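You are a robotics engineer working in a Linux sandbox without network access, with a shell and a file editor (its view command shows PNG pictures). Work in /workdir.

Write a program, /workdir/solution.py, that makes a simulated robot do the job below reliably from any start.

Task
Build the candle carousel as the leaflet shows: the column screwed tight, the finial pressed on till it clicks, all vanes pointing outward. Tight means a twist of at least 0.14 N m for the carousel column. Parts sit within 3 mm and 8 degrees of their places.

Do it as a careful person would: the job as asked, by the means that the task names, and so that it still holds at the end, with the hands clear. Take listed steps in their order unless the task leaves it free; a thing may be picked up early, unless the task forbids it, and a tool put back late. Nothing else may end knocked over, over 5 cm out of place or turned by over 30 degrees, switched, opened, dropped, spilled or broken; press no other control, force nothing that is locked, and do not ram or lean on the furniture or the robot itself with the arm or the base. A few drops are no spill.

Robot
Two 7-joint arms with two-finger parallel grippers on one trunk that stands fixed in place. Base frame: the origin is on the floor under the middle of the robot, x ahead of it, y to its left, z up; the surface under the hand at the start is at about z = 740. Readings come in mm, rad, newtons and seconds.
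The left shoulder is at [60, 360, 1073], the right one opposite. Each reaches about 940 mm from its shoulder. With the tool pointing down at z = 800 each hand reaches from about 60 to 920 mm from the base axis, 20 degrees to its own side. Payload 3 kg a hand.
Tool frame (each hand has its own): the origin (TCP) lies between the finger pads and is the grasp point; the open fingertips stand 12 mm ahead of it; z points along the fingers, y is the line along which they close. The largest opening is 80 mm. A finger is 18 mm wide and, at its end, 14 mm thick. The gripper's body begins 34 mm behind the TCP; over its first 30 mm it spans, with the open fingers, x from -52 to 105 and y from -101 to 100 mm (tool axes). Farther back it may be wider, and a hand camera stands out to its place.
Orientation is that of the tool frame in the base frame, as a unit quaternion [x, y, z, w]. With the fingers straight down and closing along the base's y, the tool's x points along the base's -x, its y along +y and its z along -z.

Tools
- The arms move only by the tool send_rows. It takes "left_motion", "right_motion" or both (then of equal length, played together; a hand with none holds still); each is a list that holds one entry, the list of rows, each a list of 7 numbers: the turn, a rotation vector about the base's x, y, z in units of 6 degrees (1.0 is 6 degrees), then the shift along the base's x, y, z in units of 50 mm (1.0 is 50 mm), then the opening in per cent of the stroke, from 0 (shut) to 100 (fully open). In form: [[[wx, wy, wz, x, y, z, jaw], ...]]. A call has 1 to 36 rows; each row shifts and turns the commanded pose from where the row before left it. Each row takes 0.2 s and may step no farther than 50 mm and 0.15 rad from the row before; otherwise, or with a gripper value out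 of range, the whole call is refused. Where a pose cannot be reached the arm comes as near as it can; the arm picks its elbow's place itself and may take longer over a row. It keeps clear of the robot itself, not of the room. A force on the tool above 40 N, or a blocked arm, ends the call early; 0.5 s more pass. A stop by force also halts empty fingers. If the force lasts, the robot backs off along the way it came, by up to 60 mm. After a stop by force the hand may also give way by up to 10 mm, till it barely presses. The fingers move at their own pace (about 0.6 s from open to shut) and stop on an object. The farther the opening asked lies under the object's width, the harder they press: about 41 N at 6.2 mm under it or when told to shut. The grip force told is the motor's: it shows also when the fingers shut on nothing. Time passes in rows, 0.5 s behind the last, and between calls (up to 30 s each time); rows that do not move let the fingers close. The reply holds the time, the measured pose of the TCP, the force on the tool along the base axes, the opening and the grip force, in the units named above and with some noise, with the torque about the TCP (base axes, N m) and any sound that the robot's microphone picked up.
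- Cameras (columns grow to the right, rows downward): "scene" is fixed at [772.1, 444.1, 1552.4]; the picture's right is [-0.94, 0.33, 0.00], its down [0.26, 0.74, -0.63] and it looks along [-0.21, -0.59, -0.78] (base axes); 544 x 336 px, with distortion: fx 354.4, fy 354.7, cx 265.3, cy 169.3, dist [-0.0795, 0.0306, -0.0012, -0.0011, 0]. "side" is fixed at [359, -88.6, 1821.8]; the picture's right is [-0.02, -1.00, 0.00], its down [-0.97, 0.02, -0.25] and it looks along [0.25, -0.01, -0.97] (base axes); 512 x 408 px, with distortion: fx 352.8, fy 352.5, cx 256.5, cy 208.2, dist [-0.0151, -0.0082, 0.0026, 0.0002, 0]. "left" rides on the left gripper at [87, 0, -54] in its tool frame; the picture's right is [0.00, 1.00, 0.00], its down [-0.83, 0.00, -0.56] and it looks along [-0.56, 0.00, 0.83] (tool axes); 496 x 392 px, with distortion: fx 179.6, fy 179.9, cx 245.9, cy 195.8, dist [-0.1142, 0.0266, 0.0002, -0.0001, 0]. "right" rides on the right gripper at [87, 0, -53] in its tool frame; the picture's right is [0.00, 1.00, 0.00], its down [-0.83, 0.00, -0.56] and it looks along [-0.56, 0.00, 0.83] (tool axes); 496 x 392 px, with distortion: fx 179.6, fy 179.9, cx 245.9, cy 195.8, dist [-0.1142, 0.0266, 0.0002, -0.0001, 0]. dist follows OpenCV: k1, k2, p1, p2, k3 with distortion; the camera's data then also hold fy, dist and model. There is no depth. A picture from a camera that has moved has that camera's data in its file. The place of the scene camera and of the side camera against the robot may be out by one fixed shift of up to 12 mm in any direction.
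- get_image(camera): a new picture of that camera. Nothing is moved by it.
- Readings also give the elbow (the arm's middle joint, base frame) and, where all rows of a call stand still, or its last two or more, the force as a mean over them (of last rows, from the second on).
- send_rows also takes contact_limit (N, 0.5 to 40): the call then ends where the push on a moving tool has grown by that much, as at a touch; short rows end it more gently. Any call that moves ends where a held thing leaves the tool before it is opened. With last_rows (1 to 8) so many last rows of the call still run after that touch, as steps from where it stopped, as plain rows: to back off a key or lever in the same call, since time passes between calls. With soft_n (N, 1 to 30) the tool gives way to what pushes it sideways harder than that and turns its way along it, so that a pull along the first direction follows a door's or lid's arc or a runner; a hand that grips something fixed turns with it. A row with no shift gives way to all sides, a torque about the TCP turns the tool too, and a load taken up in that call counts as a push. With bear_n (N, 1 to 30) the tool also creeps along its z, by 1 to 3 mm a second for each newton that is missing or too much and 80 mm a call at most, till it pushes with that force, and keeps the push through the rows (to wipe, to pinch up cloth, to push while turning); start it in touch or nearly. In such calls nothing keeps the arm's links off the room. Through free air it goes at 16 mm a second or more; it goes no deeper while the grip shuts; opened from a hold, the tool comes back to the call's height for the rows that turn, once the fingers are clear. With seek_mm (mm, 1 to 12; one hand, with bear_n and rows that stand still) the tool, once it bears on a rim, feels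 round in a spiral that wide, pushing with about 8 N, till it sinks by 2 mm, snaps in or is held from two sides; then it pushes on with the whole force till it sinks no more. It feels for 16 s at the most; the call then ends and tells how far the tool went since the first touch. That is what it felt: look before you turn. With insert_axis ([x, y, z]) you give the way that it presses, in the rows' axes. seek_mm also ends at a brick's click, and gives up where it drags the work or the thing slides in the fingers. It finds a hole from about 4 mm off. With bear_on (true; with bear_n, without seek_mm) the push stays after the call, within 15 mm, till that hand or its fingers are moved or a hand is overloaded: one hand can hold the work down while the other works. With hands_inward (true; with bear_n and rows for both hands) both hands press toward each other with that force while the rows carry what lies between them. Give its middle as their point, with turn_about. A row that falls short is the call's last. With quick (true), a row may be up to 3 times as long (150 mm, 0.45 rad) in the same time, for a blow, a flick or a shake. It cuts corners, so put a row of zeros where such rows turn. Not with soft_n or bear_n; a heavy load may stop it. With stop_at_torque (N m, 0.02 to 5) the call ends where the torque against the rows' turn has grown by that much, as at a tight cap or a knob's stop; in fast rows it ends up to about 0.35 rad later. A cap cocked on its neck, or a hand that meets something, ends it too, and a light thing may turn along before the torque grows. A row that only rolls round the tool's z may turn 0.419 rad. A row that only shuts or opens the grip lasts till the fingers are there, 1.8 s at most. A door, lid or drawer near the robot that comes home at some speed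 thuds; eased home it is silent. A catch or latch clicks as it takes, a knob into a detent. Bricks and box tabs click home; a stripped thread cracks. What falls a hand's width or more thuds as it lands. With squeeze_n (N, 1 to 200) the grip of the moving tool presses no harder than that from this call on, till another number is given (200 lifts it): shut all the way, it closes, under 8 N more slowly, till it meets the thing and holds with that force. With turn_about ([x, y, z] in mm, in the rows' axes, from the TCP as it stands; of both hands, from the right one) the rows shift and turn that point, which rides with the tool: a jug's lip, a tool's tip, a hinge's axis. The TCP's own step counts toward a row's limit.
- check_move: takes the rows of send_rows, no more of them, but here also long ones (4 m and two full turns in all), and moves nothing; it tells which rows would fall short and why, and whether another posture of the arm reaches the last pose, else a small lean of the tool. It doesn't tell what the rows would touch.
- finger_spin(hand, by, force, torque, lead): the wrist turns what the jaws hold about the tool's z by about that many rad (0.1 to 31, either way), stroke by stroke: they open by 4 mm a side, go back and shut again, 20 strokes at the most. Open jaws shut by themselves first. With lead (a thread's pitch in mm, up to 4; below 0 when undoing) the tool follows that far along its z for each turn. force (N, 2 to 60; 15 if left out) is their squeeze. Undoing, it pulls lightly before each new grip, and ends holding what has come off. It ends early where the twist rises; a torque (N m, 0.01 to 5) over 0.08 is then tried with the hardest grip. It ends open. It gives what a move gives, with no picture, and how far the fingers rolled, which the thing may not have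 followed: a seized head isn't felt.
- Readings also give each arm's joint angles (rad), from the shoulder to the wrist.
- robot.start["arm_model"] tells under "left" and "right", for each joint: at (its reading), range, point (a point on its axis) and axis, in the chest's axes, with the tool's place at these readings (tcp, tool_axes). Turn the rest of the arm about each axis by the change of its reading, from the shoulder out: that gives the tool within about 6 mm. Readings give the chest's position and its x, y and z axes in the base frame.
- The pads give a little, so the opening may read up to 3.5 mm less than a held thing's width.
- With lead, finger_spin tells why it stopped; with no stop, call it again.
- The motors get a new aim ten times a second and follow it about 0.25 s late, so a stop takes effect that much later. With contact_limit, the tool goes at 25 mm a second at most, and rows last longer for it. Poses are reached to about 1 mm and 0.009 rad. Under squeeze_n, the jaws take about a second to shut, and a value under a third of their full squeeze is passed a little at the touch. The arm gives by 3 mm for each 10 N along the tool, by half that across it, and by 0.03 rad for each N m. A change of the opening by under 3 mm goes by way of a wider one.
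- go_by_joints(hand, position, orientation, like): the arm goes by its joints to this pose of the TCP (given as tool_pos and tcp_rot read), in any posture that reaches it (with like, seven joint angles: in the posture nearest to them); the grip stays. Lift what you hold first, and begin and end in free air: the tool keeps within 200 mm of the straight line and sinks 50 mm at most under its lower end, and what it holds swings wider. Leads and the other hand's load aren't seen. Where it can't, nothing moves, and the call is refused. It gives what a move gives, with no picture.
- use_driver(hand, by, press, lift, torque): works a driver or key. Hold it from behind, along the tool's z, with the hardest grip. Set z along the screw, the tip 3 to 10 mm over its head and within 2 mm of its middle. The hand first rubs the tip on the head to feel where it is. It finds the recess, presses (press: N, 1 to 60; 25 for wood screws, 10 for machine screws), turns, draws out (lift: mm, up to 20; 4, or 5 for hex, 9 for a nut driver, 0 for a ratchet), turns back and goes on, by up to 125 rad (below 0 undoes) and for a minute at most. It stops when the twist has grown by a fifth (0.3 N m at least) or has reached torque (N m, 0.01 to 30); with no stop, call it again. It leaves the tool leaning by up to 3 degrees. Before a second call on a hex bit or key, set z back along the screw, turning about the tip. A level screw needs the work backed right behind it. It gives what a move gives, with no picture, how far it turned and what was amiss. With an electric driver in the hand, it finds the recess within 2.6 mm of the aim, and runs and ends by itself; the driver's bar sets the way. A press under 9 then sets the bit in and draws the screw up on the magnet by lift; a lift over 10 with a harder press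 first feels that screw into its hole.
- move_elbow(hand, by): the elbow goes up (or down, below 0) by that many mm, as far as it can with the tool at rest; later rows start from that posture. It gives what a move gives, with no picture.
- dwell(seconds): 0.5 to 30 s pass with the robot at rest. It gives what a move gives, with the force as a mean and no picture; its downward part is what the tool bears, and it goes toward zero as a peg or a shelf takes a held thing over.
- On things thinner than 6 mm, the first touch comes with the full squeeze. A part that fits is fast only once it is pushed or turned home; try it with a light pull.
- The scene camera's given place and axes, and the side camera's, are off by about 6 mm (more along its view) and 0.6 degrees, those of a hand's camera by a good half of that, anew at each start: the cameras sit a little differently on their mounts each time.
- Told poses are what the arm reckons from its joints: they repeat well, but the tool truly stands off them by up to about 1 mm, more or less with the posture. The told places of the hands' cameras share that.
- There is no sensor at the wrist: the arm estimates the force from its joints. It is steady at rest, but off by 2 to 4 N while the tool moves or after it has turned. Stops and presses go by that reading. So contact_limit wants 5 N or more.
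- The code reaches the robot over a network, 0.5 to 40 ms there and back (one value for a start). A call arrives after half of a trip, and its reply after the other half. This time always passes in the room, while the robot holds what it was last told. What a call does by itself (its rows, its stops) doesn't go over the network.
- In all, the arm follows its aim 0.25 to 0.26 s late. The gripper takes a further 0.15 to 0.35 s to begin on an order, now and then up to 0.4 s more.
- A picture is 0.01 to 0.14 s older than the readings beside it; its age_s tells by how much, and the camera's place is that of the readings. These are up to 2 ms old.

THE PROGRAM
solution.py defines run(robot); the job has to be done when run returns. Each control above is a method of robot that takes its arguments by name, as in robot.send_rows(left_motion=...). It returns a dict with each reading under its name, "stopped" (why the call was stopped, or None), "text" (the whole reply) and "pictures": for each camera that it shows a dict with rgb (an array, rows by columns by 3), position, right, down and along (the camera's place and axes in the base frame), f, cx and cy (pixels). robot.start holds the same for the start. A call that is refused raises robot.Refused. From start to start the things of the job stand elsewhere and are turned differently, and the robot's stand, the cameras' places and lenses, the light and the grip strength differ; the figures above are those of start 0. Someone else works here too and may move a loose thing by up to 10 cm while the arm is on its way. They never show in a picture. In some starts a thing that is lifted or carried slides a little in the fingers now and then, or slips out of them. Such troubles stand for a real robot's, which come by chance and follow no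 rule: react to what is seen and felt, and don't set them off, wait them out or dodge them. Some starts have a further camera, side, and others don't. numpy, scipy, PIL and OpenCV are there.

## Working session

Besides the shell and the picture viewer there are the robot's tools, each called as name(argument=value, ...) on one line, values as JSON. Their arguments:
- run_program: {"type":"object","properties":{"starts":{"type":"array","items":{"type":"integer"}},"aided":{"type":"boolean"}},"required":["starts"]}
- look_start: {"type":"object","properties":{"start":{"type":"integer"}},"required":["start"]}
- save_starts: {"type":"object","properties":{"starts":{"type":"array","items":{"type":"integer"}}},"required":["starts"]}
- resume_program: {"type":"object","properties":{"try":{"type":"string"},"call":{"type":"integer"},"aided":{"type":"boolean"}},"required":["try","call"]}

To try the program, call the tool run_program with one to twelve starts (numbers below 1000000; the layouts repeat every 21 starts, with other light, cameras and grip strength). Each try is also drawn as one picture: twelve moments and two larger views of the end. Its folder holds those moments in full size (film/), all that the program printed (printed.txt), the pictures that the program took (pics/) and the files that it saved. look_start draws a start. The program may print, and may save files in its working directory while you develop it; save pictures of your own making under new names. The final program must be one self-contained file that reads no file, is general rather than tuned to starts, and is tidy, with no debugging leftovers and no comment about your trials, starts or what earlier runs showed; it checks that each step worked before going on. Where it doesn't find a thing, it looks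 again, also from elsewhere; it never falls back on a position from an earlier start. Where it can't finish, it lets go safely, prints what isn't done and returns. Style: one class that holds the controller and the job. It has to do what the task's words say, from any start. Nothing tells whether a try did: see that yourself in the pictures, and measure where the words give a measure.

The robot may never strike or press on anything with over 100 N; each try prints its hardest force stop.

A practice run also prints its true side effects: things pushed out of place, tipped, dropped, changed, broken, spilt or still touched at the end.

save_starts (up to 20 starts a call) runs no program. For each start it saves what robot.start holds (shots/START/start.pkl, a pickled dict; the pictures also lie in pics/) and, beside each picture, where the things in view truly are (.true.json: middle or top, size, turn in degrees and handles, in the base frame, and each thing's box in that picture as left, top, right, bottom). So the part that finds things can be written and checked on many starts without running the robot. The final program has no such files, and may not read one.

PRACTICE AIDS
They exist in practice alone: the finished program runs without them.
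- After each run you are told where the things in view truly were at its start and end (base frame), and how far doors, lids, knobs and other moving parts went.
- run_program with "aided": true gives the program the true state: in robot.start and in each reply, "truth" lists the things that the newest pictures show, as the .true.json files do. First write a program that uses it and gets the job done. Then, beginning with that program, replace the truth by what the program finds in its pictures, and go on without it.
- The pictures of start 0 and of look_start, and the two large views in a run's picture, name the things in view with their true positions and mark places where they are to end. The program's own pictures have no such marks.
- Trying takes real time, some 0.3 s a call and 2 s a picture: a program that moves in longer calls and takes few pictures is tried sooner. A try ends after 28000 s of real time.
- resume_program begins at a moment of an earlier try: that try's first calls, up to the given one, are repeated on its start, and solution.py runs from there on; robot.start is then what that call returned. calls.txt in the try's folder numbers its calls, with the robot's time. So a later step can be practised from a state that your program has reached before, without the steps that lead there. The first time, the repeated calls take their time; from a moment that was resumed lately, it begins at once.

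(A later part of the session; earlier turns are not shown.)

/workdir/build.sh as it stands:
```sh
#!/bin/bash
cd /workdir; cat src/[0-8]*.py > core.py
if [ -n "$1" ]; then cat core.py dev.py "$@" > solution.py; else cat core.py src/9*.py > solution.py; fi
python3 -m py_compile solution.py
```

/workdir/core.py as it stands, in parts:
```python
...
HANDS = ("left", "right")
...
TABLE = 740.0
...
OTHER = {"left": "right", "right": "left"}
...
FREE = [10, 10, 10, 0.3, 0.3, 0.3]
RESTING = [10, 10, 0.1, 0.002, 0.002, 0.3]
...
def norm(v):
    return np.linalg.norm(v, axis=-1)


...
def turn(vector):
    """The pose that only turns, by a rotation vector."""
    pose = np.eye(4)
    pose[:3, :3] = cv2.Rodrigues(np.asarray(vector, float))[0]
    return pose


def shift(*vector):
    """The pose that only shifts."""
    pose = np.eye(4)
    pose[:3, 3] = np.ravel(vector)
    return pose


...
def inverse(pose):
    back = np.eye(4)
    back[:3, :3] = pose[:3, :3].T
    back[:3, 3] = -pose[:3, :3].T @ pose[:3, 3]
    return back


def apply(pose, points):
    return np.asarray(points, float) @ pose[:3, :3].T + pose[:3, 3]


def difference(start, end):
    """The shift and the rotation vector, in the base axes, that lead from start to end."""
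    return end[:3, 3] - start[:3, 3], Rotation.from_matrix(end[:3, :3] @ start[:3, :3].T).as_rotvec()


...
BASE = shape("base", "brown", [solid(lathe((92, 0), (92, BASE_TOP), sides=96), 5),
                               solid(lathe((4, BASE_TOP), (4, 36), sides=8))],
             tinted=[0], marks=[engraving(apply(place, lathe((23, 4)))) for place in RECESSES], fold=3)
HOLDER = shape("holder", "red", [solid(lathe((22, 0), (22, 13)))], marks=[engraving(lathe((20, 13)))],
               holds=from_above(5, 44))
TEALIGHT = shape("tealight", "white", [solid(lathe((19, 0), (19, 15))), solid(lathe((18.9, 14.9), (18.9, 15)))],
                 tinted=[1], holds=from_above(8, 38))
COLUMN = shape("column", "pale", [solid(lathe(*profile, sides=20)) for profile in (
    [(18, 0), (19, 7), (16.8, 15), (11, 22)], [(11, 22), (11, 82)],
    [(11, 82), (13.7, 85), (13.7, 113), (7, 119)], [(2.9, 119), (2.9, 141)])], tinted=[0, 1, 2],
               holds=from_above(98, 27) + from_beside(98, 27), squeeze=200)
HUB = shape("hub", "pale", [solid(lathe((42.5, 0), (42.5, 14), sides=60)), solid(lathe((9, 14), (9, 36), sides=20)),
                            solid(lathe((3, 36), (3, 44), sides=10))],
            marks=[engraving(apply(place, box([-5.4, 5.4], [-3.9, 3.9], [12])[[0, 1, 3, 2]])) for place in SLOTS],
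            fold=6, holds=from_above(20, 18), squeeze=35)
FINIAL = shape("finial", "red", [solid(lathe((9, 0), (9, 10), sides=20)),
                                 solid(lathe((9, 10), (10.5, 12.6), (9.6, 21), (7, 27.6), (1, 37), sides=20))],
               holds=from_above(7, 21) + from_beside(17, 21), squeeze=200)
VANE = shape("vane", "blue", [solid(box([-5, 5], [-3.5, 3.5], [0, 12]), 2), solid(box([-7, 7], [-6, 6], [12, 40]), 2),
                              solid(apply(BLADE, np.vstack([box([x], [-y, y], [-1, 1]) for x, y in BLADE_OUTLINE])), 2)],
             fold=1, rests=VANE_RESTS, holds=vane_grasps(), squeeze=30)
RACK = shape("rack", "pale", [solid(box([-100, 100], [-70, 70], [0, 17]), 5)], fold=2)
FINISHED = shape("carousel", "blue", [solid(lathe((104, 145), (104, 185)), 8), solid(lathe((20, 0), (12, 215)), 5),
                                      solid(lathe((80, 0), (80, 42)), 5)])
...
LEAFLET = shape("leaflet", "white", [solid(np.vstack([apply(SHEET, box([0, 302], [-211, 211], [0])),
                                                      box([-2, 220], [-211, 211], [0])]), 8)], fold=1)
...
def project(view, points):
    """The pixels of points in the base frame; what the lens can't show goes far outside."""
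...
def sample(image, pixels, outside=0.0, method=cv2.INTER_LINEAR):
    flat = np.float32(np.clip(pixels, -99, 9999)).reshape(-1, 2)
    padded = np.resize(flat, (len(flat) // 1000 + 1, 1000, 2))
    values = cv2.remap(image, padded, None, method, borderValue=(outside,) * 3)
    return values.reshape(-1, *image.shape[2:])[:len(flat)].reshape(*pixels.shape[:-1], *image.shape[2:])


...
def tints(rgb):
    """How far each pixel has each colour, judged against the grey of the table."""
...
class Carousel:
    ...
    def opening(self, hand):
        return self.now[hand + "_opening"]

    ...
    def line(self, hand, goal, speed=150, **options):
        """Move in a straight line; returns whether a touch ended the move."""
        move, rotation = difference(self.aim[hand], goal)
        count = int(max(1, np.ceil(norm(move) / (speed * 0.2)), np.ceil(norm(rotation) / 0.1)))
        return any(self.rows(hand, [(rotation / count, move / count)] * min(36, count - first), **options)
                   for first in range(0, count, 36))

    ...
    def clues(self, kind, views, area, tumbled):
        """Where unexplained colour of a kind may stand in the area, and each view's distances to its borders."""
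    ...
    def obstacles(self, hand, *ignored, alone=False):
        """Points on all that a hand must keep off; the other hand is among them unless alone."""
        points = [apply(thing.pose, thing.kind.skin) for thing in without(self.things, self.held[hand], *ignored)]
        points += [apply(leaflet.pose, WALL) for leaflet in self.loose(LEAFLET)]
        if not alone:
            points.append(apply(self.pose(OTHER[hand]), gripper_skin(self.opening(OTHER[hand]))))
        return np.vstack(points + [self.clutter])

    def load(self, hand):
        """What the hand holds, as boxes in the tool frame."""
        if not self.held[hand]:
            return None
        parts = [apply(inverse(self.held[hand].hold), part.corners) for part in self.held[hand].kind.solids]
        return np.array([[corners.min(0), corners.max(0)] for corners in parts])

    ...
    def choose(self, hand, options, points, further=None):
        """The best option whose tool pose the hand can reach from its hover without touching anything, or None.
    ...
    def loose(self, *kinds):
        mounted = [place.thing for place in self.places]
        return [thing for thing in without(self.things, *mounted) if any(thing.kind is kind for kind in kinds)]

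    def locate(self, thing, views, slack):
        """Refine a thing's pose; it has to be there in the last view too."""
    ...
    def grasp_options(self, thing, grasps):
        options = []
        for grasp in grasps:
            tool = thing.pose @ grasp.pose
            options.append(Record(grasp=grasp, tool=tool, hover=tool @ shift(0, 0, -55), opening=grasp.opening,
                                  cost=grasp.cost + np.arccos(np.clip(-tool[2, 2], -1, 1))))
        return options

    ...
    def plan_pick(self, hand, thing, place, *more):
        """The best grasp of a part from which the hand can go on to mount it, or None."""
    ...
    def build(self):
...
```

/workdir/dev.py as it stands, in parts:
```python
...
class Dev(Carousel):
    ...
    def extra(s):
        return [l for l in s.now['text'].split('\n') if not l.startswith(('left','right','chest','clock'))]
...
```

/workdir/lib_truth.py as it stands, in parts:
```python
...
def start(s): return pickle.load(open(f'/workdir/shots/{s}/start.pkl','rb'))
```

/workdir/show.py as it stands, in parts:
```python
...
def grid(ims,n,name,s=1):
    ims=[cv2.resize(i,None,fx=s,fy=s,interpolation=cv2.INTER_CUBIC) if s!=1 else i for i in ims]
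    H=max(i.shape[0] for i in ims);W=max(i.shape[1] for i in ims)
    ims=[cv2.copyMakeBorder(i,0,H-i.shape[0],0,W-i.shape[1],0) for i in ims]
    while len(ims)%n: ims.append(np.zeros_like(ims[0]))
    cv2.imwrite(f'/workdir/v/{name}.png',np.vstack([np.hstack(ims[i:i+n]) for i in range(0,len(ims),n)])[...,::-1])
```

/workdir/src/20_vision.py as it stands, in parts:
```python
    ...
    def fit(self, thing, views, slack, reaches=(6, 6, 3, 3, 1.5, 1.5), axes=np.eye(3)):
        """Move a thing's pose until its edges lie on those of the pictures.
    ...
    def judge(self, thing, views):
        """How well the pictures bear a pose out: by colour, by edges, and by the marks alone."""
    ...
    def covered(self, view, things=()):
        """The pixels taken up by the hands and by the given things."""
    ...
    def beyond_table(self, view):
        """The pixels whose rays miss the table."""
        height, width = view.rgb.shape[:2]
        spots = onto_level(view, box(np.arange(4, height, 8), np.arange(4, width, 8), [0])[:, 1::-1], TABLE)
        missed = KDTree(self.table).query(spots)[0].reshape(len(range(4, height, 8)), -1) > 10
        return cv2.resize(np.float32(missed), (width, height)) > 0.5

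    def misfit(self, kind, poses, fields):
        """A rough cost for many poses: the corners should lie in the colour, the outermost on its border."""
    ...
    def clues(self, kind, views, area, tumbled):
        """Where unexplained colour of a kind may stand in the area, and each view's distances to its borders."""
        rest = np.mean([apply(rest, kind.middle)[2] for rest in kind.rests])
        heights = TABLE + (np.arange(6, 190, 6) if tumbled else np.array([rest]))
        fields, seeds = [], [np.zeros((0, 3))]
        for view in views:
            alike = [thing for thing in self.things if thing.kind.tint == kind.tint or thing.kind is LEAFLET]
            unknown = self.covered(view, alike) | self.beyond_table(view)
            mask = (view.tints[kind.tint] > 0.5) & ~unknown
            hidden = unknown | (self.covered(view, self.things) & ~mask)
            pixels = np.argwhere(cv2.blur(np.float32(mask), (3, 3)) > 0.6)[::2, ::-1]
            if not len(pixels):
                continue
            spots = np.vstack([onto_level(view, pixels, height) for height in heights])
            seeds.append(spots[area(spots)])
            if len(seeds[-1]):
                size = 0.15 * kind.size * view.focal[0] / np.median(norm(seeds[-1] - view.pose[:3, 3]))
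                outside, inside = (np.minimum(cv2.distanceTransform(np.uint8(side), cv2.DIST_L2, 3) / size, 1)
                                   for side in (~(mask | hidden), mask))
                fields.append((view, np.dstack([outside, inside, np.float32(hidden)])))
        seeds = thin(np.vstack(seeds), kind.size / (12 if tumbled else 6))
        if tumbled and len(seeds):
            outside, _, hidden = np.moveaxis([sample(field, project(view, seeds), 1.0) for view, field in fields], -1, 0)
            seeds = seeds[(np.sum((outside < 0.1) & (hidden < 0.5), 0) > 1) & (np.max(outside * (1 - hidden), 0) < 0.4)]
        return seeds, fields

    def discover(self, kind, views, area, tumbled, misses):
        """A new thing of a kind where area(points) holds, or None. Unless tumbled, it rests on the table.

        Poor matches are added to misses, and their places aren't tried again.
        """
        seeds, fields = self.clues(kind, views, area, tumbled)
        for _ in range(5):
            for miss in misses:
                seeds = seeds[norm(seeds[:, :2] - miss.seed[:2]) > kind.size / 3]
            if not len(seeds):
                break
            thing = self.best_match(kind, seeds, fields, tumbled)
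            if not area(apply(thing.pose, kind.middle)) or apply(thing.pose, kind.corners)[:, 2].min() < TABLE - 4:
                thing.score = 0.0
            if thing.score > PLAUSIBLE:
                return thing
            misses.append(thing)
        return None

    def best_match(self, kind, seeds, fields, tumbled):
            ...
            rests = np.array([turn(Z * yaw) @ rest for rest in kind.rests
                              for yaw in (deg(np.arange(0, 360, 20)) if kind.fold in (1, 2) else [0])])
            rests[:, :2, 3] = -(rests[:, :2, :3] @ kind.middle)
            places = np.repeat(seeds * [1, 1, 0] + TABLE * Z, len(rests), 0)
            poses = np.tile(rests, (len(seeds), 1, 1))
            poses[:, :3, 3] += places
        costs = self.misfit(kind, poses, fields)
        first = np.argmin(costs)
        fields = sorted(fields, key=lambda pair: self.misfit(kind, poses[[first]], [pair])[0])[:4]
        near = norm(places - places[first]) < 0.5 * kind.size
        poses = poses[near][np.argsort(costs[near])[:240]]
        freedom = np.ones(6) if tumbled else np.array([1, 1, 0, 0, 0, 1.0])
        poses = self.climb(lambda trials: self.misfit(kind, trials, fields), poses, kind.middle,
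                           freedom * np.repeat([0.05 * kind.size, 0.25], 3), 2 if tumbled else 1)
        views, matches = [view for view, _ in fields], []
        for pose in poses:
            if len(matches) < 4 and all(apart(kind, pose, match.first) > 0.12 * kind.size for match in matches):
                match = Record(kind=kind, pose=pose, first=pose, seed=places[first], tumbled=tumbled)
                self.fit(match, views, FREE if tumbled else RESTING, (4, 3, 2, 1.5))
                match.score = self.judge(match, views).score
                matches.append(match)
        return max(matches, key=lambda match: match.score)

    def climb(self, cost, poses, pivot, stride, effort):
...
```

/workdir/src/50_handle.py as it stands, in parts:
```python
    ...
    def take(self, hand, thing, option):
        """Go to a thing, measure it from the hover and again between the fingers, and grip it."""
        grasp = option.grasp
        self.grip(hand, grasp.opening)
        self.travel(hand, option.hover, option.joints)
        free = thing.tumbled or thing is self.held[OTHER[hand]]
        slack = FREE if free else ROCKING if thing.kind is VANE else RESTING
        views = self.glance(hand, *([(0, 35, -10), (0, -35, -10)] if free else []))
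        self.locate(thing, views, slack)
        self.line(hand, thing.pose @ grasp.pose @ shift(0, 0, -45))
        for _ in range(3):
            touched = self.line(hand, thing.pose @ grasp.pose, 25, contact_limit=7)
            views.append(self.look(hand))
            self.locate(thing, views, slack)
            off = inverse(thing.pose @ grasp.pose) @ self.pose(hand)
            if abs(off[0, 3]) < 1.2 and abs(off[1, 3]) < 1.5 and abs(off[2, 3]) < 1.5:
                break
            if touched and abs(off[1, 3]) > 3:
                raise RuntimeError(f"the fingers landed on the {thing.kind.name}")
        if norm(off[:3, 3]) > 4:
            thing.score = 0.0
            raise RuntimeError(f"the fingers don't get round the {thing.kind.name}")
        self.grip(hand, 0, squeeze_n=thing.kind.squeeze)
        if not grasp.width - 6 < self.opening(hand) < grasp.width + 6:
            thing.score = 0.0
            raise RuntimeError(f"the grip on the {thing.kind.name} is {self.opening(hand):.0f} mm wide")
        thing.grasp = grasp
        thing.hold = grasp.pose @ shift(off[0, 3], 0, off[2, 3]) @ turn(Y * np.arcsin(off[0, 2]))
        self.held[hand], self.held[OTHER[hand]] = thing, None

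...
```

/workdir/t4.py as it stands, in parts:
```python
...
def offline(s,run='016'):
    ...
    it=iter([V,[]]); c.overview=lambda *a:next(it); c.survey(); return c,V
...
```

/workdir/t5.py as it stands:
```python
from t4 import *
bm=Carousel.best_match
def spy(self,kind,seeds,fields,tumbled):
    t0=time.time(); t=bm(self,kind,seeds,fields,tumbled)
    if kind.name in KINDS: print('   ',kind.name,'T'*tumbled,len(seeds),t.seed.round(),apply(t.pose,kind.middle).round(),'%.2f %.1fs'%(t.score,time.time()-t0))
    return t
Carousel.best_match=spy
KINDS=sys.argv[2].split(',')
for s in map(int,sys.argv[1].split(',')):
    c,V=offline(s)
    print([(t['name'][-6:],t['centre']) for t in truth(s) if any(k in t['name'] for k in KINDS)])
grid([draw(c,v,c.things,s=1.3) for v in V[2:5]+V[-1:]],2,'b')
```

```bash
cd /workdir && cat >> t5.py <<'E'
v=V[2]; k=globals()[KINDS[0].upper()]; c.things=[t for t in c.things if t.kind is not k]
_,F=c.clues(k,V,lambda p:p[...,0]>0,False)
grid(sum([[np.uint8(v.rgb*255)[:330],np.uint8(f*255)[:330]] for v,f in F[2:6]],[]),4,'b',.85)
E
python3 t5.py 7,3 vane,hub,rack | cut -c1-250
```

```text
    rack  109 [ 797. -452.  740.] [ 720. -394.  748.] 0.22 0.2s
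    rack  103 [ 645. -427.  740.] [ 667. -427.  748.] 0.14 0.2s
    rack  91 [ 715. -204.  740.] [ 722. -208.  749.] 0.13 0.2s
    rack  83 [796. 283. 740.] [812. 267. 749.] 0.12 0.2s
    rack  79 [888. 333. 740.] [868. 307. 749.] 0.14 0.1s
    hub  293 [ 608. -159.  740.] [ 637. -153.  762.] 0.13 0.2s
    hub  280 [ 651. -204.  740.] [ 643. -155.  762.] 0.02 0.2s
    hub  271 [ 738. -454.  740.] [ 685. -441.  762.] 0.27 0.3s
    hub  256 [ 599. -211.  740.] [ 582. -216.  762.] 0.05 0.2s
    hub  250 [ 652. -158.  740.] [ 663. -156.  762.] 0.15 0.2s
    hub T 3102 [ 734. -455.  776.] [ 738. -448.  760.] 0.36 0.5s
    hub T 2877 [ 657. -449.  758.] [ 678. -436.  774.] 0.29 0.5s
    hub T 2534 [ 763. -419.  764.] [ 738. -434.  790.] 0.31 0.5s
    hub T 2495 [ 562. -419.  776.] [ 569. -429.  760.] 0.78 0.4s
    vane  203 [ 872. -532.  740.] [ 866. -537.  751.] 0.80 0.6s
    vane  174 [ 737. -377.  740.] [ 739. -391.  751.] 0.36 0.5s
    vane  159 [ 751. -431.  740.] [ 801. -391.  751.] 0.34 0.5s
    vane  152 [560. 288. 740.] [567. 313. 765.] 0.31 0.5s
    vane  143 [ 781. -414.  740.] [ 781. -409.  751.] 0.20 0.5s
    vane  140 [558. 318. 740.] [567. 313. 765.] 0.31 0.5s
    vane T 1422 [553. 314. 764.] [549. 299. 773.] 0.38 0.6s
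    vane T 1237 [ 719. -427.  758.] [ 713. -409.  761.] 0.37 0.6s
    vane T 1121 [ 741. -387.  758.] [ 738. -385.  746.] 0.76 0.6s
    vane T 978 [ 712. -460.  764.] [ 713. -458.  765.] 0.71 0.6s
    vane T 825 [547. 272. 788.] [566. 292. 769.] 0.38 0.7s
    vane T 665 [578. 265. 764.] [566. 293. 769.] 0.38 0.6s
    vane T 633 [ 704. -390.  782.] [ 738. -394.  748.] 0.51 0.6s
    vane T 583 [ 770. -397.  764.] [ 743. -389.  748.] 0.45 0.6s
    vane T 549 [ 674. -691.  758.] [ 680. -699.  749.] 0.80 0.6s
    vane T 341 [ 362. -379.  752.] [ 365. -378.  749.] 0.87 0.5s
    vane T 208 [ 443. -255.  752.] [ 441. -255.  749.] 0.85 0.6s
    vane T 62 [784. -44. 752.] [789. -47. 748.] 0.18 0.6s
    vane T 45 [576. 332. 758.] [560. 320. 779.] 0.39 0.5s
    vane T 26 [ 669. -200.  890.] [ 673. -199.  877.] 0.32 0.5s
    vane T 24 [ 689. -227.  878.] [ 684. -225.  873.] 0.14 0.5s
    vane T 21 [ 636. -260.  926.] [ 666. -272.  905.] 0.27 0.5s
[('e vane', [366.0, -377.0, 751.0]), ('e vane', [442.0, -254.0, 751.0]), ('e vane', [682.0, -698.0, 751.0]), ('e vane', [713.0, -458.0, 765.0]), ('e vane', [738.0, -384.0, 749.0]), ('e vane', [869.0, -537.0, 751.0]), ('ne hub', [571.0, -428.0, 762.0]
    rack  110 [ 714. -305.  740.] [ 695. -374.  749.] 0.73 0.2s
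    hub  219 [565. -96. 740.] [ 594. -120.  762.] 0.06 0.3s
    hub  209 [ 603. -178.  740.] [ 595. -119.  762.] 0.07 0.2s
    hub  196 [ 598. -131.  740.] [595. -96. 762.] 0.08 0.2s
    hub  193 [ 648. -161.  740.] [ 613. -195.  762.] 0.28 0.2s
    hub  186 [ 536. -135.  740.] [ 540. -170.  762.] 0.05 0.2s
    hub T 1684 [ 423. -279.  764.] [ 427. -283.  761.] 0.80 0.4s
    vane  157 [ 648. -319.  740.] [ 673. -347.  765.] 0.32 0.4s
    vane  148 [ 707. -318.  740.] [ 678. -343.  751.] 0.45 0.4s
    vane  138 [ 722. -363.  740.] [ 678. -343.  751.] 0.47 0.4s
    vane  129 [ 688. -360.  740.] [ 679. -343.  751.] 0.44 0.4s
    vane  123 [ 648. -363.  740.] [ 639. -352.  765.] 0.26 0.4s
    vane T 1932 [ 640. -321.  764.] [ 678. -346.  754.] 0.46 0.6s
    vane T 1600 [ 698. -327.  770.] [ 704. -326.  766.] 0.52 0.6s
    vane T 1201 [ 643. -360.  788.] [ 646. -328.  772.] 0.80 0.6s
    vane T 973 [ 807. -421.  770.] [ 839. -420.  749.] 0.90 0.5s
    vane T 661 [ 672. -332.  788.] [ 691. -334.  783.] 0.30 0.6s
    vane T 587 [ 585. -517.  758.] [ 595. -529.  749.] 0.89 0.6s
    vane T 398 [ 695. -360.  764.] [ 698. -323.  762.] 0.24 0.6s
    vane T 362 [592.  39. 758.] [600.  38. 749.] 0.83 0.6s
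    vane T 208 [ 428. -483.  758.] [ 430. -488.  749.] 0.86 0.6s
[('e vane', [430.0, -487.0, 751.0]), ('e vane', [594.0, -527.0, 751.0]), ('e vane', [600.0, 38.0, 751.0]), ('e vane', [646.0, -327.0, 765.0]), ('e vane', [696.0, -328.0, 765.0]), ('e vane', [837.0, -419.0, 751.0]), ('ne hub', [428.0, -282.0, 762.0])]
```

View /workdir/v/b.png

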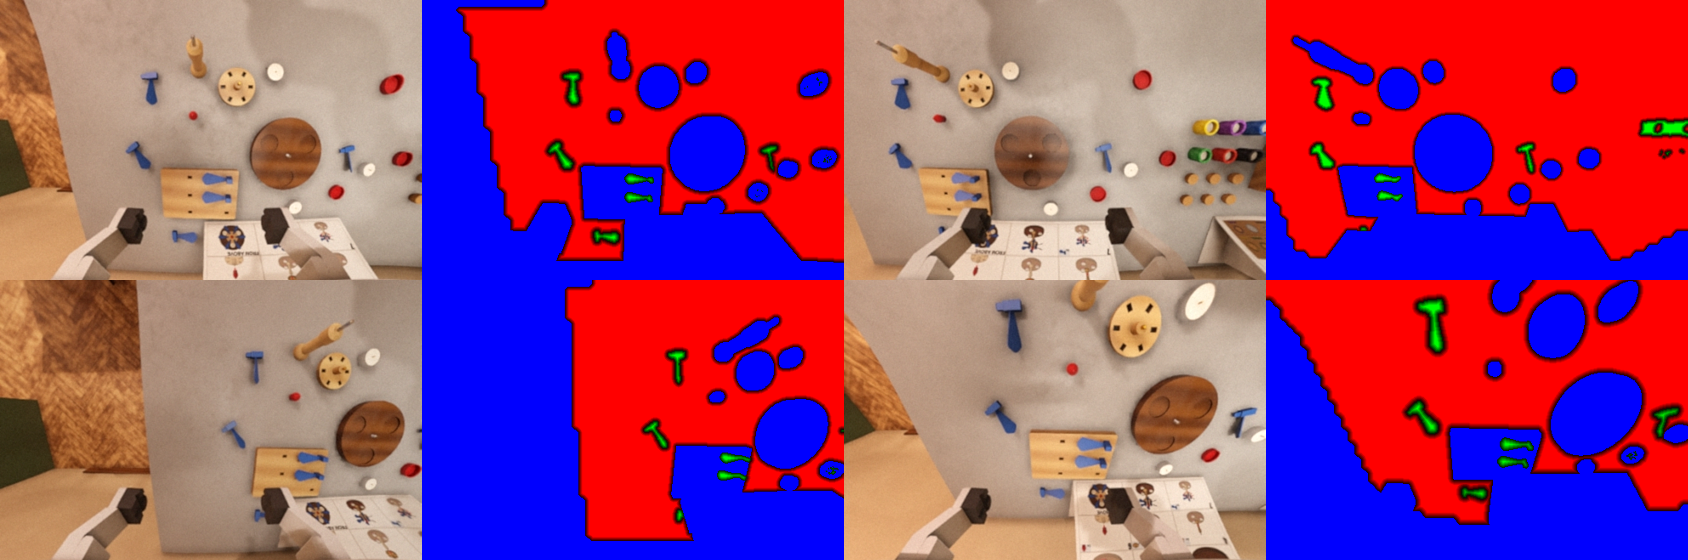

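```bash
cd /workdir && python3 - <<'E'
p='/workdir/src/20_vision.py'; s=open(p).read()
s=s.replace('''            alike = [thing for thing in self.things if thing.kind.tint == kind.tint or thing.kind is LEAFLET]
            unknown = self.covered(view, alike) | self.beyond_table(view)
            mask = (view.tints[kind.tint] > 0.5) & ~unknown
            hidden = unknown | (self.covered(view, self.things) & ~mask)
''','''            alike = [thing for thing in self.things if thing.kind.tint == kind.tint or thing.kind is LEAFLET]
            hidden = self.covered(view, alike) | self.beyond_table(view)
            mask = (view.tints[kind.tint] > 0.5) & ~hidden
            mask &= ~(self.covered(view, self.loose(BASE)) & (view.tints["brown"] > 0.1))
''')
s=s.replace('''        return max(matches, key=lambda match: match.score)
''','''        best = max(matches, key=lambda match: match.score)
        self.try_reversed(best, views, FREE if tumbled else RESTING)
        return best

    def try_reversed(self, thing, views, slack):
        """A vane looks much the same with tenon and top exchanged; turn it over if that fits better."""
        if thing.kind is not VANE or (thing.pose[2, 2] > 0.99 and slack is not FREE):
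            return False
        pose, score = thing.pose, self.judge(thing, views).score
        thing.pose = pose @ shift(0, 0, 48) @ turn(X * np.pi)
        self.fit(thing, views, slack, (4, 3, 2, 1.5))
        other = self.judge(thing, views).score
        if other > score and apply(thing.pose, VANE.corners)[:, 2].min() > TABLE - 4:
            thing.score = other
            return True
        thing.pose = pose
        return False
''')
open(p,'w').write(s)
p='/workdir/src/50_handle.py'; s=open(p).read()
s=s.replace('''        self.locate(thing, views, slack)
        self.line(hand, thing.pose @ grasp.pose @ shift(0, 0, -45))''','''        self.locate(thing, views, slack)
        if not self.held[OTHER[hand]] and self.try_reversed(thing, views, slack):
            raise RuntimeError("the vane lies the other way round")
        self.line(hand, thing.pose @ grasp.pose @ shift(0, 0, -45))''')
open(p,'w').write(s)
E
./build.sh; (python3 t4.py 0 1 2 3 4 5 > /tmp/a.txt & python3 t4.py 6 7 8 9 10 > /tmp/b.txt; wait); cat /tmp/a.txt /tmp/b.txt | sed 's/  */ /g' | sed -E 's/(holder|tealight|finial)( \[[^]]*\][0-9.]*)*;//g'; python3 t5.py 7 rack
```

```text
0 12s
 base [ 2 -1 0]0.81; rack [ 695 -394 748]0.72; hub [ 2 -1 0]0.82; column [ 2 -1 -1]0.84;    vane [ 3 -2 0]0.88 [ 2 -1 0]0.92 [ 3 -2 0]0.74 [ 3 -1 0]0.90 [3 0 0]0.85 [ 3 -2 0]0.87T; yaw err -0.3
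1 10s
 base [-3 0 -1]0.88; rack [ 719 -385 748]0.85; hub [-3 0 0]0.87; column [-2 1 -1]0.87;    vane [-5 0 0]0.82 [-5 0 0]0.80 [-3 0 0]0.90 [-4 1 0]0.78 [-2 1 0]0.86 [-3 1 0]0.86; yaw err -0.1
2 18s
 base [-2 -2 0]0.78; rack [ 764 -428 748]0.71; hub [-2 -1 0]0.81; column [-1 0 -1]0.88;    vane [-2 -1 0]0.90 [ 0 -2 -3]0.84T [-2 -2 -3]0.87T [-2 -1 -1]0.90T [-2 -1 -1]0.88T [118 587 29]0.50T; yaw err 0.4
3 14s
 base [-1 -1 0]0.80; rack [ 695 -372 748]0.79; hub [-1 0 0]0.83T; column [ 0 -1 -1]0.81;    vane [-1 -1 0]0.87 [ 0 -1 0]0.87 [-1 -1 -1]0.79 [0 0 0]0.83 [ 8 -10 -14]0.51 [-1 -1 0]0.86; yaw err 0.2
4 14s
 base [-1 -1 0]0.81; rack [ 761 -446 748]0.72; hub [-1 0 0]0.81; column [-1 0 -1]0.81;    vane [-2 -1 0]0.75 [-3 -1 0]0.73 [-2 1 0]0.78 [-1 0 0]0.87 [11 59 0]0.52 [-2 -1 0]0.68; yaw err -0.1
5 17s
 base [ 0 -1 0]0.81; rack [ 723 -487 748]0.71; hub [ 0 -1 0]0.75; column [ 1 -2 -1]0.74;    vane [ 1 -1 0]0.86 [ 1 -1 0]0.83 [ 1 -1 0]0.83 [ 0 -1 0]0.79 [ 1 -2 0]0.84 [ 5 5 -1]0.47; yaw err -0.3
6 11s
 base [-2 0 0]0.80; rack [ 724 -398 748]0.76; hub [-3 0 0]0.80; column [-3 0 -1]0.75;    vane [-3 0 0]0.87 [-4 -1 0]0.82 [-4 -4 -7]0.51 [-5 -3 0]0.72 [-3 0 0]0.88 [ 17 -41 -10]0.62; yaw err -0.3
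7 16s
 base [-1 0 -1]0.76; rack [ 710 -503 748]0.70; hub [ 0 -1 0]0.80; column [ 0 -1 -1]0.67;    vane [-1 -1 0]0.83 [ 6 -31 10]0.41T [124 547 17]0.38T; yaw err 0.4
8 16s
 base [-1 -1 0]0.82; rack [ 771 -386 748]0.78; hub [-2 -1 0]0.83; column [-1 -1 -1]0.88;    vane [-1 0 0]0.91 [-3 -2 0]0.78 [-2 -2 0]0.91 [-1 -1 0]0.91 [-1 -1 0]0.90 [-2 -1 0]0.90T; yaw err 0.6
9 11s
 base [-3 -1 -1]0.92; rack [ 681 -426 748]0.77; hub [-3 -1 0]0.84; column [-2 -1 -1]0.90;    vane [-4 0 0]0.81 [-3 -1 0]0.79 [-6 -1 0]0.72 [-3 -1 0]0.89 [-3 0 0]0.88 [-4 -1 0]0.86; yaw err -0.2
10 11s
 base [ 1 -1 0]0.76; rack [ 690 -431 748]0.70; hub [2 0 0]0.79; column [ 1 0 -1]0.79;    vane [ 1 -2 0]0.80 [1 0 0]0.85 [2 0 0]0.79 [2 0 0]0.80 [1 0 0]0.80 [ 1 -1 0]0.88; yaw err -0.6
    rack  85 [ 797. -448.  740.] [ 762. -498.  748.] 0.12 0.1s
    rack  79 [ 714. -426.  740.] [ 698. -497.  749.] 0.23 0.2s
    rack  71 [ 630. -504.  740.] [ 705. -526.  749.] 0.44 0.2s
    rack  66 [888. 333. 740.] [868. 310. 749.] 0.15 0.2s
    rack  63 [691. 268. 740.] [692. 305. 748.] 0.20 0.1s
[]
```

View /workdir/v/b.png

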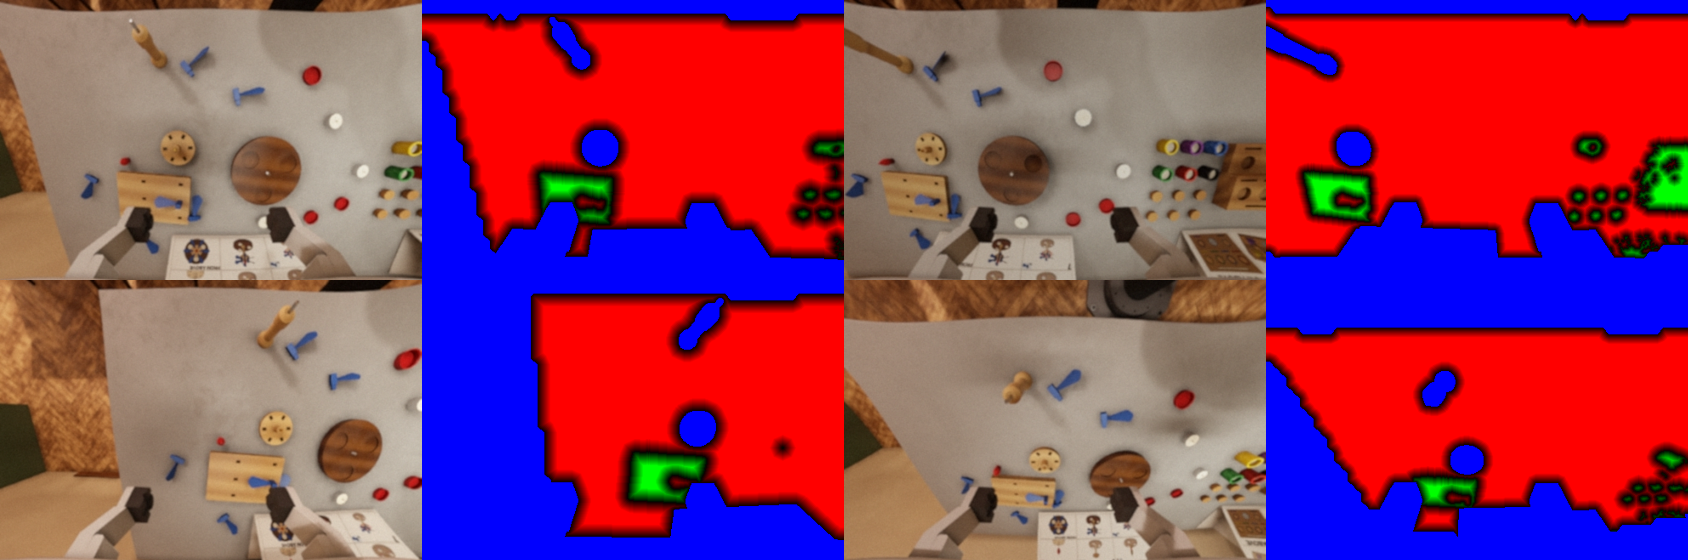

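```bash
cd /workdir && python3 - <<'E'
p='/workdir/src/20_vision.py'; s=open(p).read()
s=s.replace('''        fields = sorted(fields, key=lambda pair: self.misfit(kind, poses[[first]], [pair])[0])[:4]
''','''        guess = apply(poses[first], kind.core)
        fields = sorted(fields, key=lambda pair: (sample(pair[1], project(pair[0], guess), 1.0)[:, 2].mean() - 1)
                        / norm(pair[0].pose[:3, 3] - places[first]))[:4]
''')
s=s.replace('''        for _ in range(5):
            for miss in misses:''','''        for _ in range(12 - len(misses)):
            for miss in misses:''')
open(p,'w').write(s)
E
cat > t4s.sh <<'E'
./build.sh; (python3 t4.py 0 1 2 3 4 5 > /tmp/a.txt & python3 t4.py 6 7 8 9 10 > /tmp/b.txt; wait); cat /tmp/a.txt /tmp/b.txt | sed 's/  */ /g' | sed -E 's/(base|hub|column|holder|tealight|finial)( \[ ?-?[0-4] -?[0-4] -?[0-2]\]0\.[6-9][0-9])+;//g' | paste - -
E
bash t4s.sh
```

```text
0 15s	  rack [ 695 -394 748]0.71;      vane [ 3 -2 0]0.88 [ 2 -1 0]0.89 [ 4 -1 0]0.71 [ 3 -2 0]0.87 [ 3 -1 0]0.83 [ 2 -1 1]0.83T; yaw err -0.1
1 11s	  rack [ 719 -385 748]0.85;      vane [-5 0 0]0.75 [-4 1 0]0.82 [-3 0 0]0.90 [-4 1 0]0.79 [-2 1 0]0.86 [-3 1 0]0.86; yaw err 0.1
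2 18s	  rack [ 764 -428 748]0.71;      vane [-2 -1 0]0.90 [-2 -1 0]0.90 [-4 -2 0]0.79 [-3 -1 0]0.86 [-3 0 0]0.66 [ 5 -2 -5]0.63T; yaw err 0.4
3 16s	  rack [ 694 -372 748]0.78;      vane [-1 -1 0]0.84 [-3 -1 0]0.84 [-2 0 0]0.90 [-2 0 0]0.83 [-2 0 0]0.83 [-2 0 0]0.88; yaw err 0.0
4 14s	  rack [ 761 -446 748]0.72;      vane [-2 -1 0]0.75 [-1 0 0]0.87 [-3 -1 0]0.75 [-2 1 0]0.78 [-3 -1 0]0.78 [-3 -1 0]0.67; yaw err -0.1
5 12s	  rack [ 723 -487 748]0.71;      vane [ 1 -1 0]0.83 [ 1 -1 0]0.81 [ 0 -2 0]0.83 [ 0 -1 0]0.74 [ 1 -1 0]0.74 [ 3 -6 -15]0.56; yaw err -0.1
6 11s	  rack [ 723 -398 748]0.76;      vane [-3 0 0]0.82 [-4 0 0]0.81 [-5 -1 0]0.71 [-4 0 0]0.73 [ 0 0 -10]0.51 [ 6 -5 -7]0.62; yaw err -0.3
7 25s	  rack [ 709 -503 748]0.71;      vane [-1 -1 0]0.83 [-3 0 0]0.79 [-1 0 0]0.81 [-3 1 0]0.76 [ 2 0 -3]0.72T [115 575 33]0.39T; yaw err 0.3
8 15s	  rack [ 771 -386 748]0.78;      vane [-1 0 0]0.91 [-2 -1 0]0.80 [-1 -1 0]0.85 [-1 0 0]0.83 [-1 -1 0]0.82 [-1 -1 0]0.89T; yaw err 0.6
9 11s	  rack [ 681 -426 748]0.77;      vane [-6 -1 0]0.69 [-4 0 0]0.81 [-3 -1 0]0.89 [-3 -1 0]0.79 [-3 0 0]0.88 [-4 -1 0]0.81; yaw err -0.1
10 12s	  rack [ 690 -431 748]0.71;    tealight [1 0 1]0.63 [ 4 -1 1]0.59 [1 1 1]0.65;  vane [ 1 -1 0]0.76 [1 0 0]0.87 [2 0 0]0.81 [2 0 0]0.75 [1 0 0]0.73 [ 2 -1 0]0.69; yaw err -0.6
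```

```bash
cd /workdir && df -h . | tail -1 && cat > dev2.py <<'E'

import pickle, time, traceback, io, base64, zlib
np.set_printoptions(precision=1, suppress=True, linewidth=200)
KINDS = {k.name: k for k in (BASE, HOLDER, TEALIGHT, COLUMN, HUB, FINIAL, VANE, RACK, LEAFLET)}
NAMES={'base':'carousel base','holder':'tealight holder','tealight':'tall tealight','hub':'vane hub','column':'carousel column','finial':'red finial','vane':'blue vane'}
CENTRE={'base':(0,0,18),'holder':(0,0,6.5),'tealight':(0,0,9.5),'hub':(0,0,22),'column':(0,0,70.5),'finial':(0,0,18.5),'vane':(30.5,0,20)}
class _P(pickle.Pickler):
    def persistent_id(s, o): return o.name if isinstance(o, Record) and hasattr(o, 'solids') and hasattr(o, 'name') else None
class _U(pickle.Unpickler):
    def persistent_load(s, n): return KINDS[n]
def dumps(o): b = io.BytesIO(); _P(b).dump(o); return b.getvalue()
def loads(b): return _U(io.BytesIO(b)).load()
STATE = ('aim','jaw','camera','held','things','places','clutter','table','base','tight','model','roomy')
RESUME = None
class Dev(Carousel):
    def __init__(s, robot):
        s.log=[]; s.n=0; s.depth=0; s.out=open('trace.txt','w'); s.t0=time.time(); s.snaps={}; s.stack=[]
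        if RESUME:
            s.n, blob = RESUME; st = loads(zlib.decompress(base64.b64decode(blob))); robot.start['arm_model'] = st['model']
        super().__init__(robot)
        if RESUME: vars(s).update(st)
    def say(s,*a): print('%4d %4.0f '%(s.n,s.now['clock'])+' '*s.depth+' '.join(map(str,a)),file=s.out,flush=True)
    def snap(s): return dumps({k:getattr(s,k) for k in STATE if hasattr(s,k)})
    def call(s, control, **a):
        r=super().call(control, **a); s.n+=1
        pics={c:{**p,'rgb':np.uint8(p['rgb'])} for c,p in r['pictures'].items()} if control=='get_image' else {}
        s.log.append({**{k:v for k,v in r.items() if k!='text'},'n':s.n,'tag':'/'.join(s.stack) if pics else None,'control':control,'args':a,'pictures':pics,
                      'state':dumps({k:getattr(s,k) for k in STATE if k not in('clutter','table','model') and hasattr(s,k)}) if pics else None})
        if r['stopped'] or r.get('heard'):
            h=a.get('hand') or ('left' if 'left_motion' in a else 'right')
            s.say('!',control,(r['stopped'] or '')[:90],r.get('heard') or '',s.pose(h)[:3,3],'F',r[h+'_ft_force'])
        return r
    def terr(s,t):
        C=[x for x in s.now.get('truth',[]) if x['name']==NAMES.get(t.kind.name)]
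        if not C: return ''
        p=apply(t.pose,CENTRE[t.kind.name]); x=min(C,key=lambda x:norm(p-x['centre']))
        return 'err %s tilt %.0f/%s'%(p-x['centre'],np.degrees(np.arccos(np.clip(t.pose[2,2],-1,1))),x.get('tilt'))
    def locate(s,t,views,slack):
        b=apply(t.pose,t.kind.middle)
        try: super().locate(t,views,slack)
        finally: s.say('locate',t.kind.name,len(views),'%.2f'%t.score,'moved',apply(t.pose,t.kind.middle)-b,s.terr(t),'marks %.2f'%s.judge(t,views).marks if t.kind.fold>2 else '')
    def check_hold(s,h,view,fresh=False):
        t=s.held[h]
        try: super().check_hold(h,view,fresh)
        finally:
            o=inverse(t.grasp.pose)@t.hold
            s.say('hold',h,'fresh'*fresh,'%.2f'%s.judge(t,[view]).score,'op',s.opening(h),'off',o[:3,3],np.degrees(difference(np.eye(4),o)[1]),s.terr(t))
    def calibrate(s,*a):
        if not RESUME: super().calibrate(*a)
    def list_places(s):
        if not RESUME: super().list_places()
    def make_room(s):
        if not RESUME: super().make_room()
    def save(s): pickle.dump(s.log,open('log.pkl','wb')); pickle.dump(s.snaps,open('snaps.pkl','wb'))
def _brief(x):
    if isinstance(x,str): return x
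    if isinstance(x,Record) and hasattr(x,'grasp') and hasattr(x,'tool'): return '%s%s'%(x.grasp.family[:5],'%.1f'%x.total)
    if isinstance(x,Record) and hasattr(x,'kind'): return x.kind.name+(str(apply(x.pose,x.kind.middle).round().astype(int)) if hasattr(x,'pose') else '')
    return ''
def _trace(name):
    inner=getattr(Dev,name)
    def f(s,*a,**k):
        if name=='mount': s.snaps[s.n]=s.snap(); s.save()
        s.say(name,*map(_brief,a)); s.depth+=1; s.stack.append(name)
        try:
            if name=='mount' and STOP(s,a[0]): raise KeyboardInterrupt
            r=inner(s,*a,**k)
            if name=='survey': s.say(*['%s %.2f%s'%(_brief(t),t.score,'T'*getattr(t,'tumbled',0)) for t in s.things if t.score<.7 or t.kind is VANE])
            if name=='search': s.say('->',_brief(a[0]),r and len(r),'T'*a[0].tumbled,'%.2f'%a[0].score,s.terr(a[0]))
            return r
        except RuntimeError as e:
            if not hasattr(e,'told'): e.told=1; s.say('SETBACK',e)
            raise
        finally: s.depth-=1; s.stack.pop()
    setattr(Dev,name,f)
for _n in 'survey make_room mount search find_carousel take put_down set_aside pass_on insert screw index_hub confirm recover'.split(): _trace(_n)
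_settle=Dev.settle
def _s(s,h,goal,*a):
    _settle(s,h,goal,*a); s.say('settled',difference(s.pose(h),goal)[0])
Dev.settle=_s
_line=Dev.line
def _l(s,h,goal,*a,**k):
    r=_line(s,h,goal,*a,**k)
    if 'contact_limit' in k and s.stack[-1:]==['insert'] and a and a[0]<20: s.say('pressed',r,'short',difference(goal,s.pose(h))[0],'z %.1f'%s.held[h].pose[2,3],'F',s.now[h+'_ft_force'])
    return r
Dev.line=_l
def STOP(s,place): return False
def run(robot):
    s=Dev(robot)
    try: s.build()
    except KeyboardInterrupt: print('stopped as planned')
    except Exception: print(traceback.format_exc()[-1200:])
    s.say('end, wall %.0f'%(time.time()-s.t0)); s.snaps[s.n]=s.snap(); s.save()
E
cat > mk.py <<'E'
"""mk.py [-r RUN CALL] [-s 'stop expr'] [-n setbacks] [extra.py]: dev build"""
import sys,os,pickle,glob,base64,zlib
os.system('cd /workdir; cat src/[0-8]*.py > core.py')
a=sys.argv[1:]; out=open('/workdir/core.py').read()+open('/workdir/dev2.py').read()
while a:
    x=a.pop(0)
    if x=='-r':
        run,n=a.pop(0),int(a.pop(0)); S=pickle.load(open(sorted(glob.glob(f'/workdir/runs/{run}*/snaps.pkl'),key=len)[0],'rb'))
        out+='RESUME=(%d,%r)\n'%(n,base64.b64encode(zlib.compress(S[n])))
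    elif x=='-s': out+='def STOP(s,place): return %s\n'%a.pop(0)
    elif x=='-n': out+='SETBACKS=%s\n'%a.pop(0)
    else: out+=open(x).read()
open('/workdir/solution.py','w').write(out); compile(out,'s','exec')
E
cat > t6.py <<'E'
from t4 import *
for s in map(int,sys.argv[1:]):
    c,V=offline(s); print(s)
    for k,pl in ((HOLDER,0),(HOLDER,1),(HOLDER,2)):
        t=c.loose(k)[pl]
        for h in HANDS:
            t0=time.time(); o=c.plan_pick(h,t,c.places[pl]); print('  ',k.name,t.pose[:2,3],h,o and (o.grasp.family[:5],round(o.total,1)),'%.1fs'%(time.time()-t0))
    fin=apply(c.base.thing.pose,FINISHED.skin)
    for t in c.loose(VANE):
        t0=time.time(); o=c.plan_pick('right',t,None,fin); print('   vane',t.pose[:3,3],o and (o.grasp.family[:5],round(o.total,1)),'%.1fs'%(time.time()-t0),end=' ')
        if not o: t0=time.time(); o=c.choose('right',c.grasp_options(t,VANE.grasps),c.obstacles('right',alone=True)); print('ASIDE',o and (o.grasp.family[:5],round(o.total,1)),'%.1fs'%(time.time()-t0),end='')
        print()
E
python3 t6.py 0 1 8
```

```text
/dev/vda        252G  2.0G   80G   3% /
0
   holder [730.35 148.45] left (('top', 0.0, 1, 0, 0), np.float64(0.6)) 0.2s
   holder [730.35 148.45] right (('top', 0.0, 1, -22, 0), np.float64(3.3)) 1.1s
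   holder [586.19 175.13] left (('top', 0.0, 1, 0, 0), np.float64(0.6)) 0.2s
   holder [586.19 175.13] right (('top', 0.0, 1, 0, 0), np.float64(0.6)) 0.2s
   holder [545.72 -11.46] left (('top', 0.0, 1, 0, 0), np.float64(0.5)) 0.2s
   holder [545.72 -11.46] right (('top', 0.0, 1, 0, 0), np.float64(0.5)) 0.2s
   vane [ 726.77 -245.9   747.13] None 1.1s ASIDE (('tenon', 2, 1, 0, 0), np.float64(3.5)) 0.8s
   vane [655.26 -10.49 747.  ] None 0.6s ASIDE (('ends', 0, 1, 0, 0), np.float64(0.2)) 0.1s
   vane [ 813.04 -425.17  747.15] None 0.6s ASIDE (('neck', 2, 1, 0, 0), np.float64(3.8)) 0.6s
   vane [ 649.36 -315.2   745.07] None 1.1s ASIDE (('top', 0.0, 1, 0, 0), np.float64(0.7)) 0.1s
   vane [ 449.43 -253.69  746.81] (('ends', 0, 1, -10, 0), np.float64(2.9)) 0.4s 
   vane [ 683.57 -508.32  750.8 ] None 1.2s ASIDE None 10.3s
1
   holder [594.58  -0.66] left (('top', 0.0, 1, -7, 0), np.float64(1.3)) 1.5s
   holder [594.58  -0.66] right (('top', 0.0, 1, 0, 0), np.float64(0.5)) 0.2s
   holder [469.82  62.53] left (('top', 0.0, 1, 0, 0), np.float64(0.4)) 0.1s
   holder [469.82  62.53] right (('top', 0.0, 1, 0, 0), np.float64(0.5)) 0.2s
   holder [683.68  87.31] left (('top', 0.0, 1, 0, 0), np.float64(0.4)) 0.1s
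   holder [683.68  87.31] right (('top', 0.0, 1, 0, 0), np.float64(0.5)) 0.2s
   vane [ 795.76 -277.98  746.81] None 0.8s ASIDE None 6.2s
   vane [ 759.35 -226.07  746.83] None 0.9s ASIDE None 5.9s
   vane [ 569.53 -301.46  746.87] (('ends', 1, -1, 45, 0), np.float64(7.3)) 1.6s 
   vane [ 760.35 -577.28  746.85] (('ends', 0, 1, 0, 0), np.float64(1.3)) 0.1s 
   vane [ 635.53 -452.63  746.86] None 1.2s ASIDE (('tenon', 2, 1, 0, 0), np.float64(2.7)) 0.4s
   vane [ 691.59 -564.55  746.82] (('ends', 0, 1, 0, 0), np.float64(2.1)) 0.3s 
8
   holder [828.   90.2] left (('top', 0.0, 1, -22, 0), np.float64(4.0)) 2.0s
   holder [828.   90.2] right None 0.2s
   holder [ 505.73 -131.22] left (('top', 0.0, 1, 0, 0), np.float64(0.4)) 0.1s
   holder [ 505.73 -131.22] right (('top', 0.0, 1, 0, 0), np.float64(0.5)) 0.2s
   holder [529.56  14.33] left (('top', 0.0, 1, 22, 0), np.float64(3.3)) 3.3s
   holder [529.56  14.33] right (('top', 0.0, 1, 0, 0), np.float64(0.6)) 0.2s
   vane [ 702.08 -620.86  746.9 ] (('ends', 0, 1, 0, 0), np.float64(1.5)) 0.1s 
   vane [ 888.6  -486.75  746.96] None 0.2s ASIDE (('tenon', 2, 1, 32, 0), np.float64(7.9)) 1.5s
   vane [ 634.08 -135.5   746.97] None 1.1s ASIDE (('ends', 0, -1, 0, 0), np.float64(0.4)) 0.1s
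   vane [ 608.73 -534.37  746.94] (('ends', 0, 1, 0, 0), np.float64(1.4)) 0.1s 
   vane [ 630.97 -364.54  746.95] (('ends', 0, 1, 10, 0), np.float64(3.4)) 0.7s 
   vane [ 800.52 -507.31  741.4 ] None 0.5s ASIDE (('ends', 0, 1, -10, 30), np.float64(4.6)) 0.4s
```

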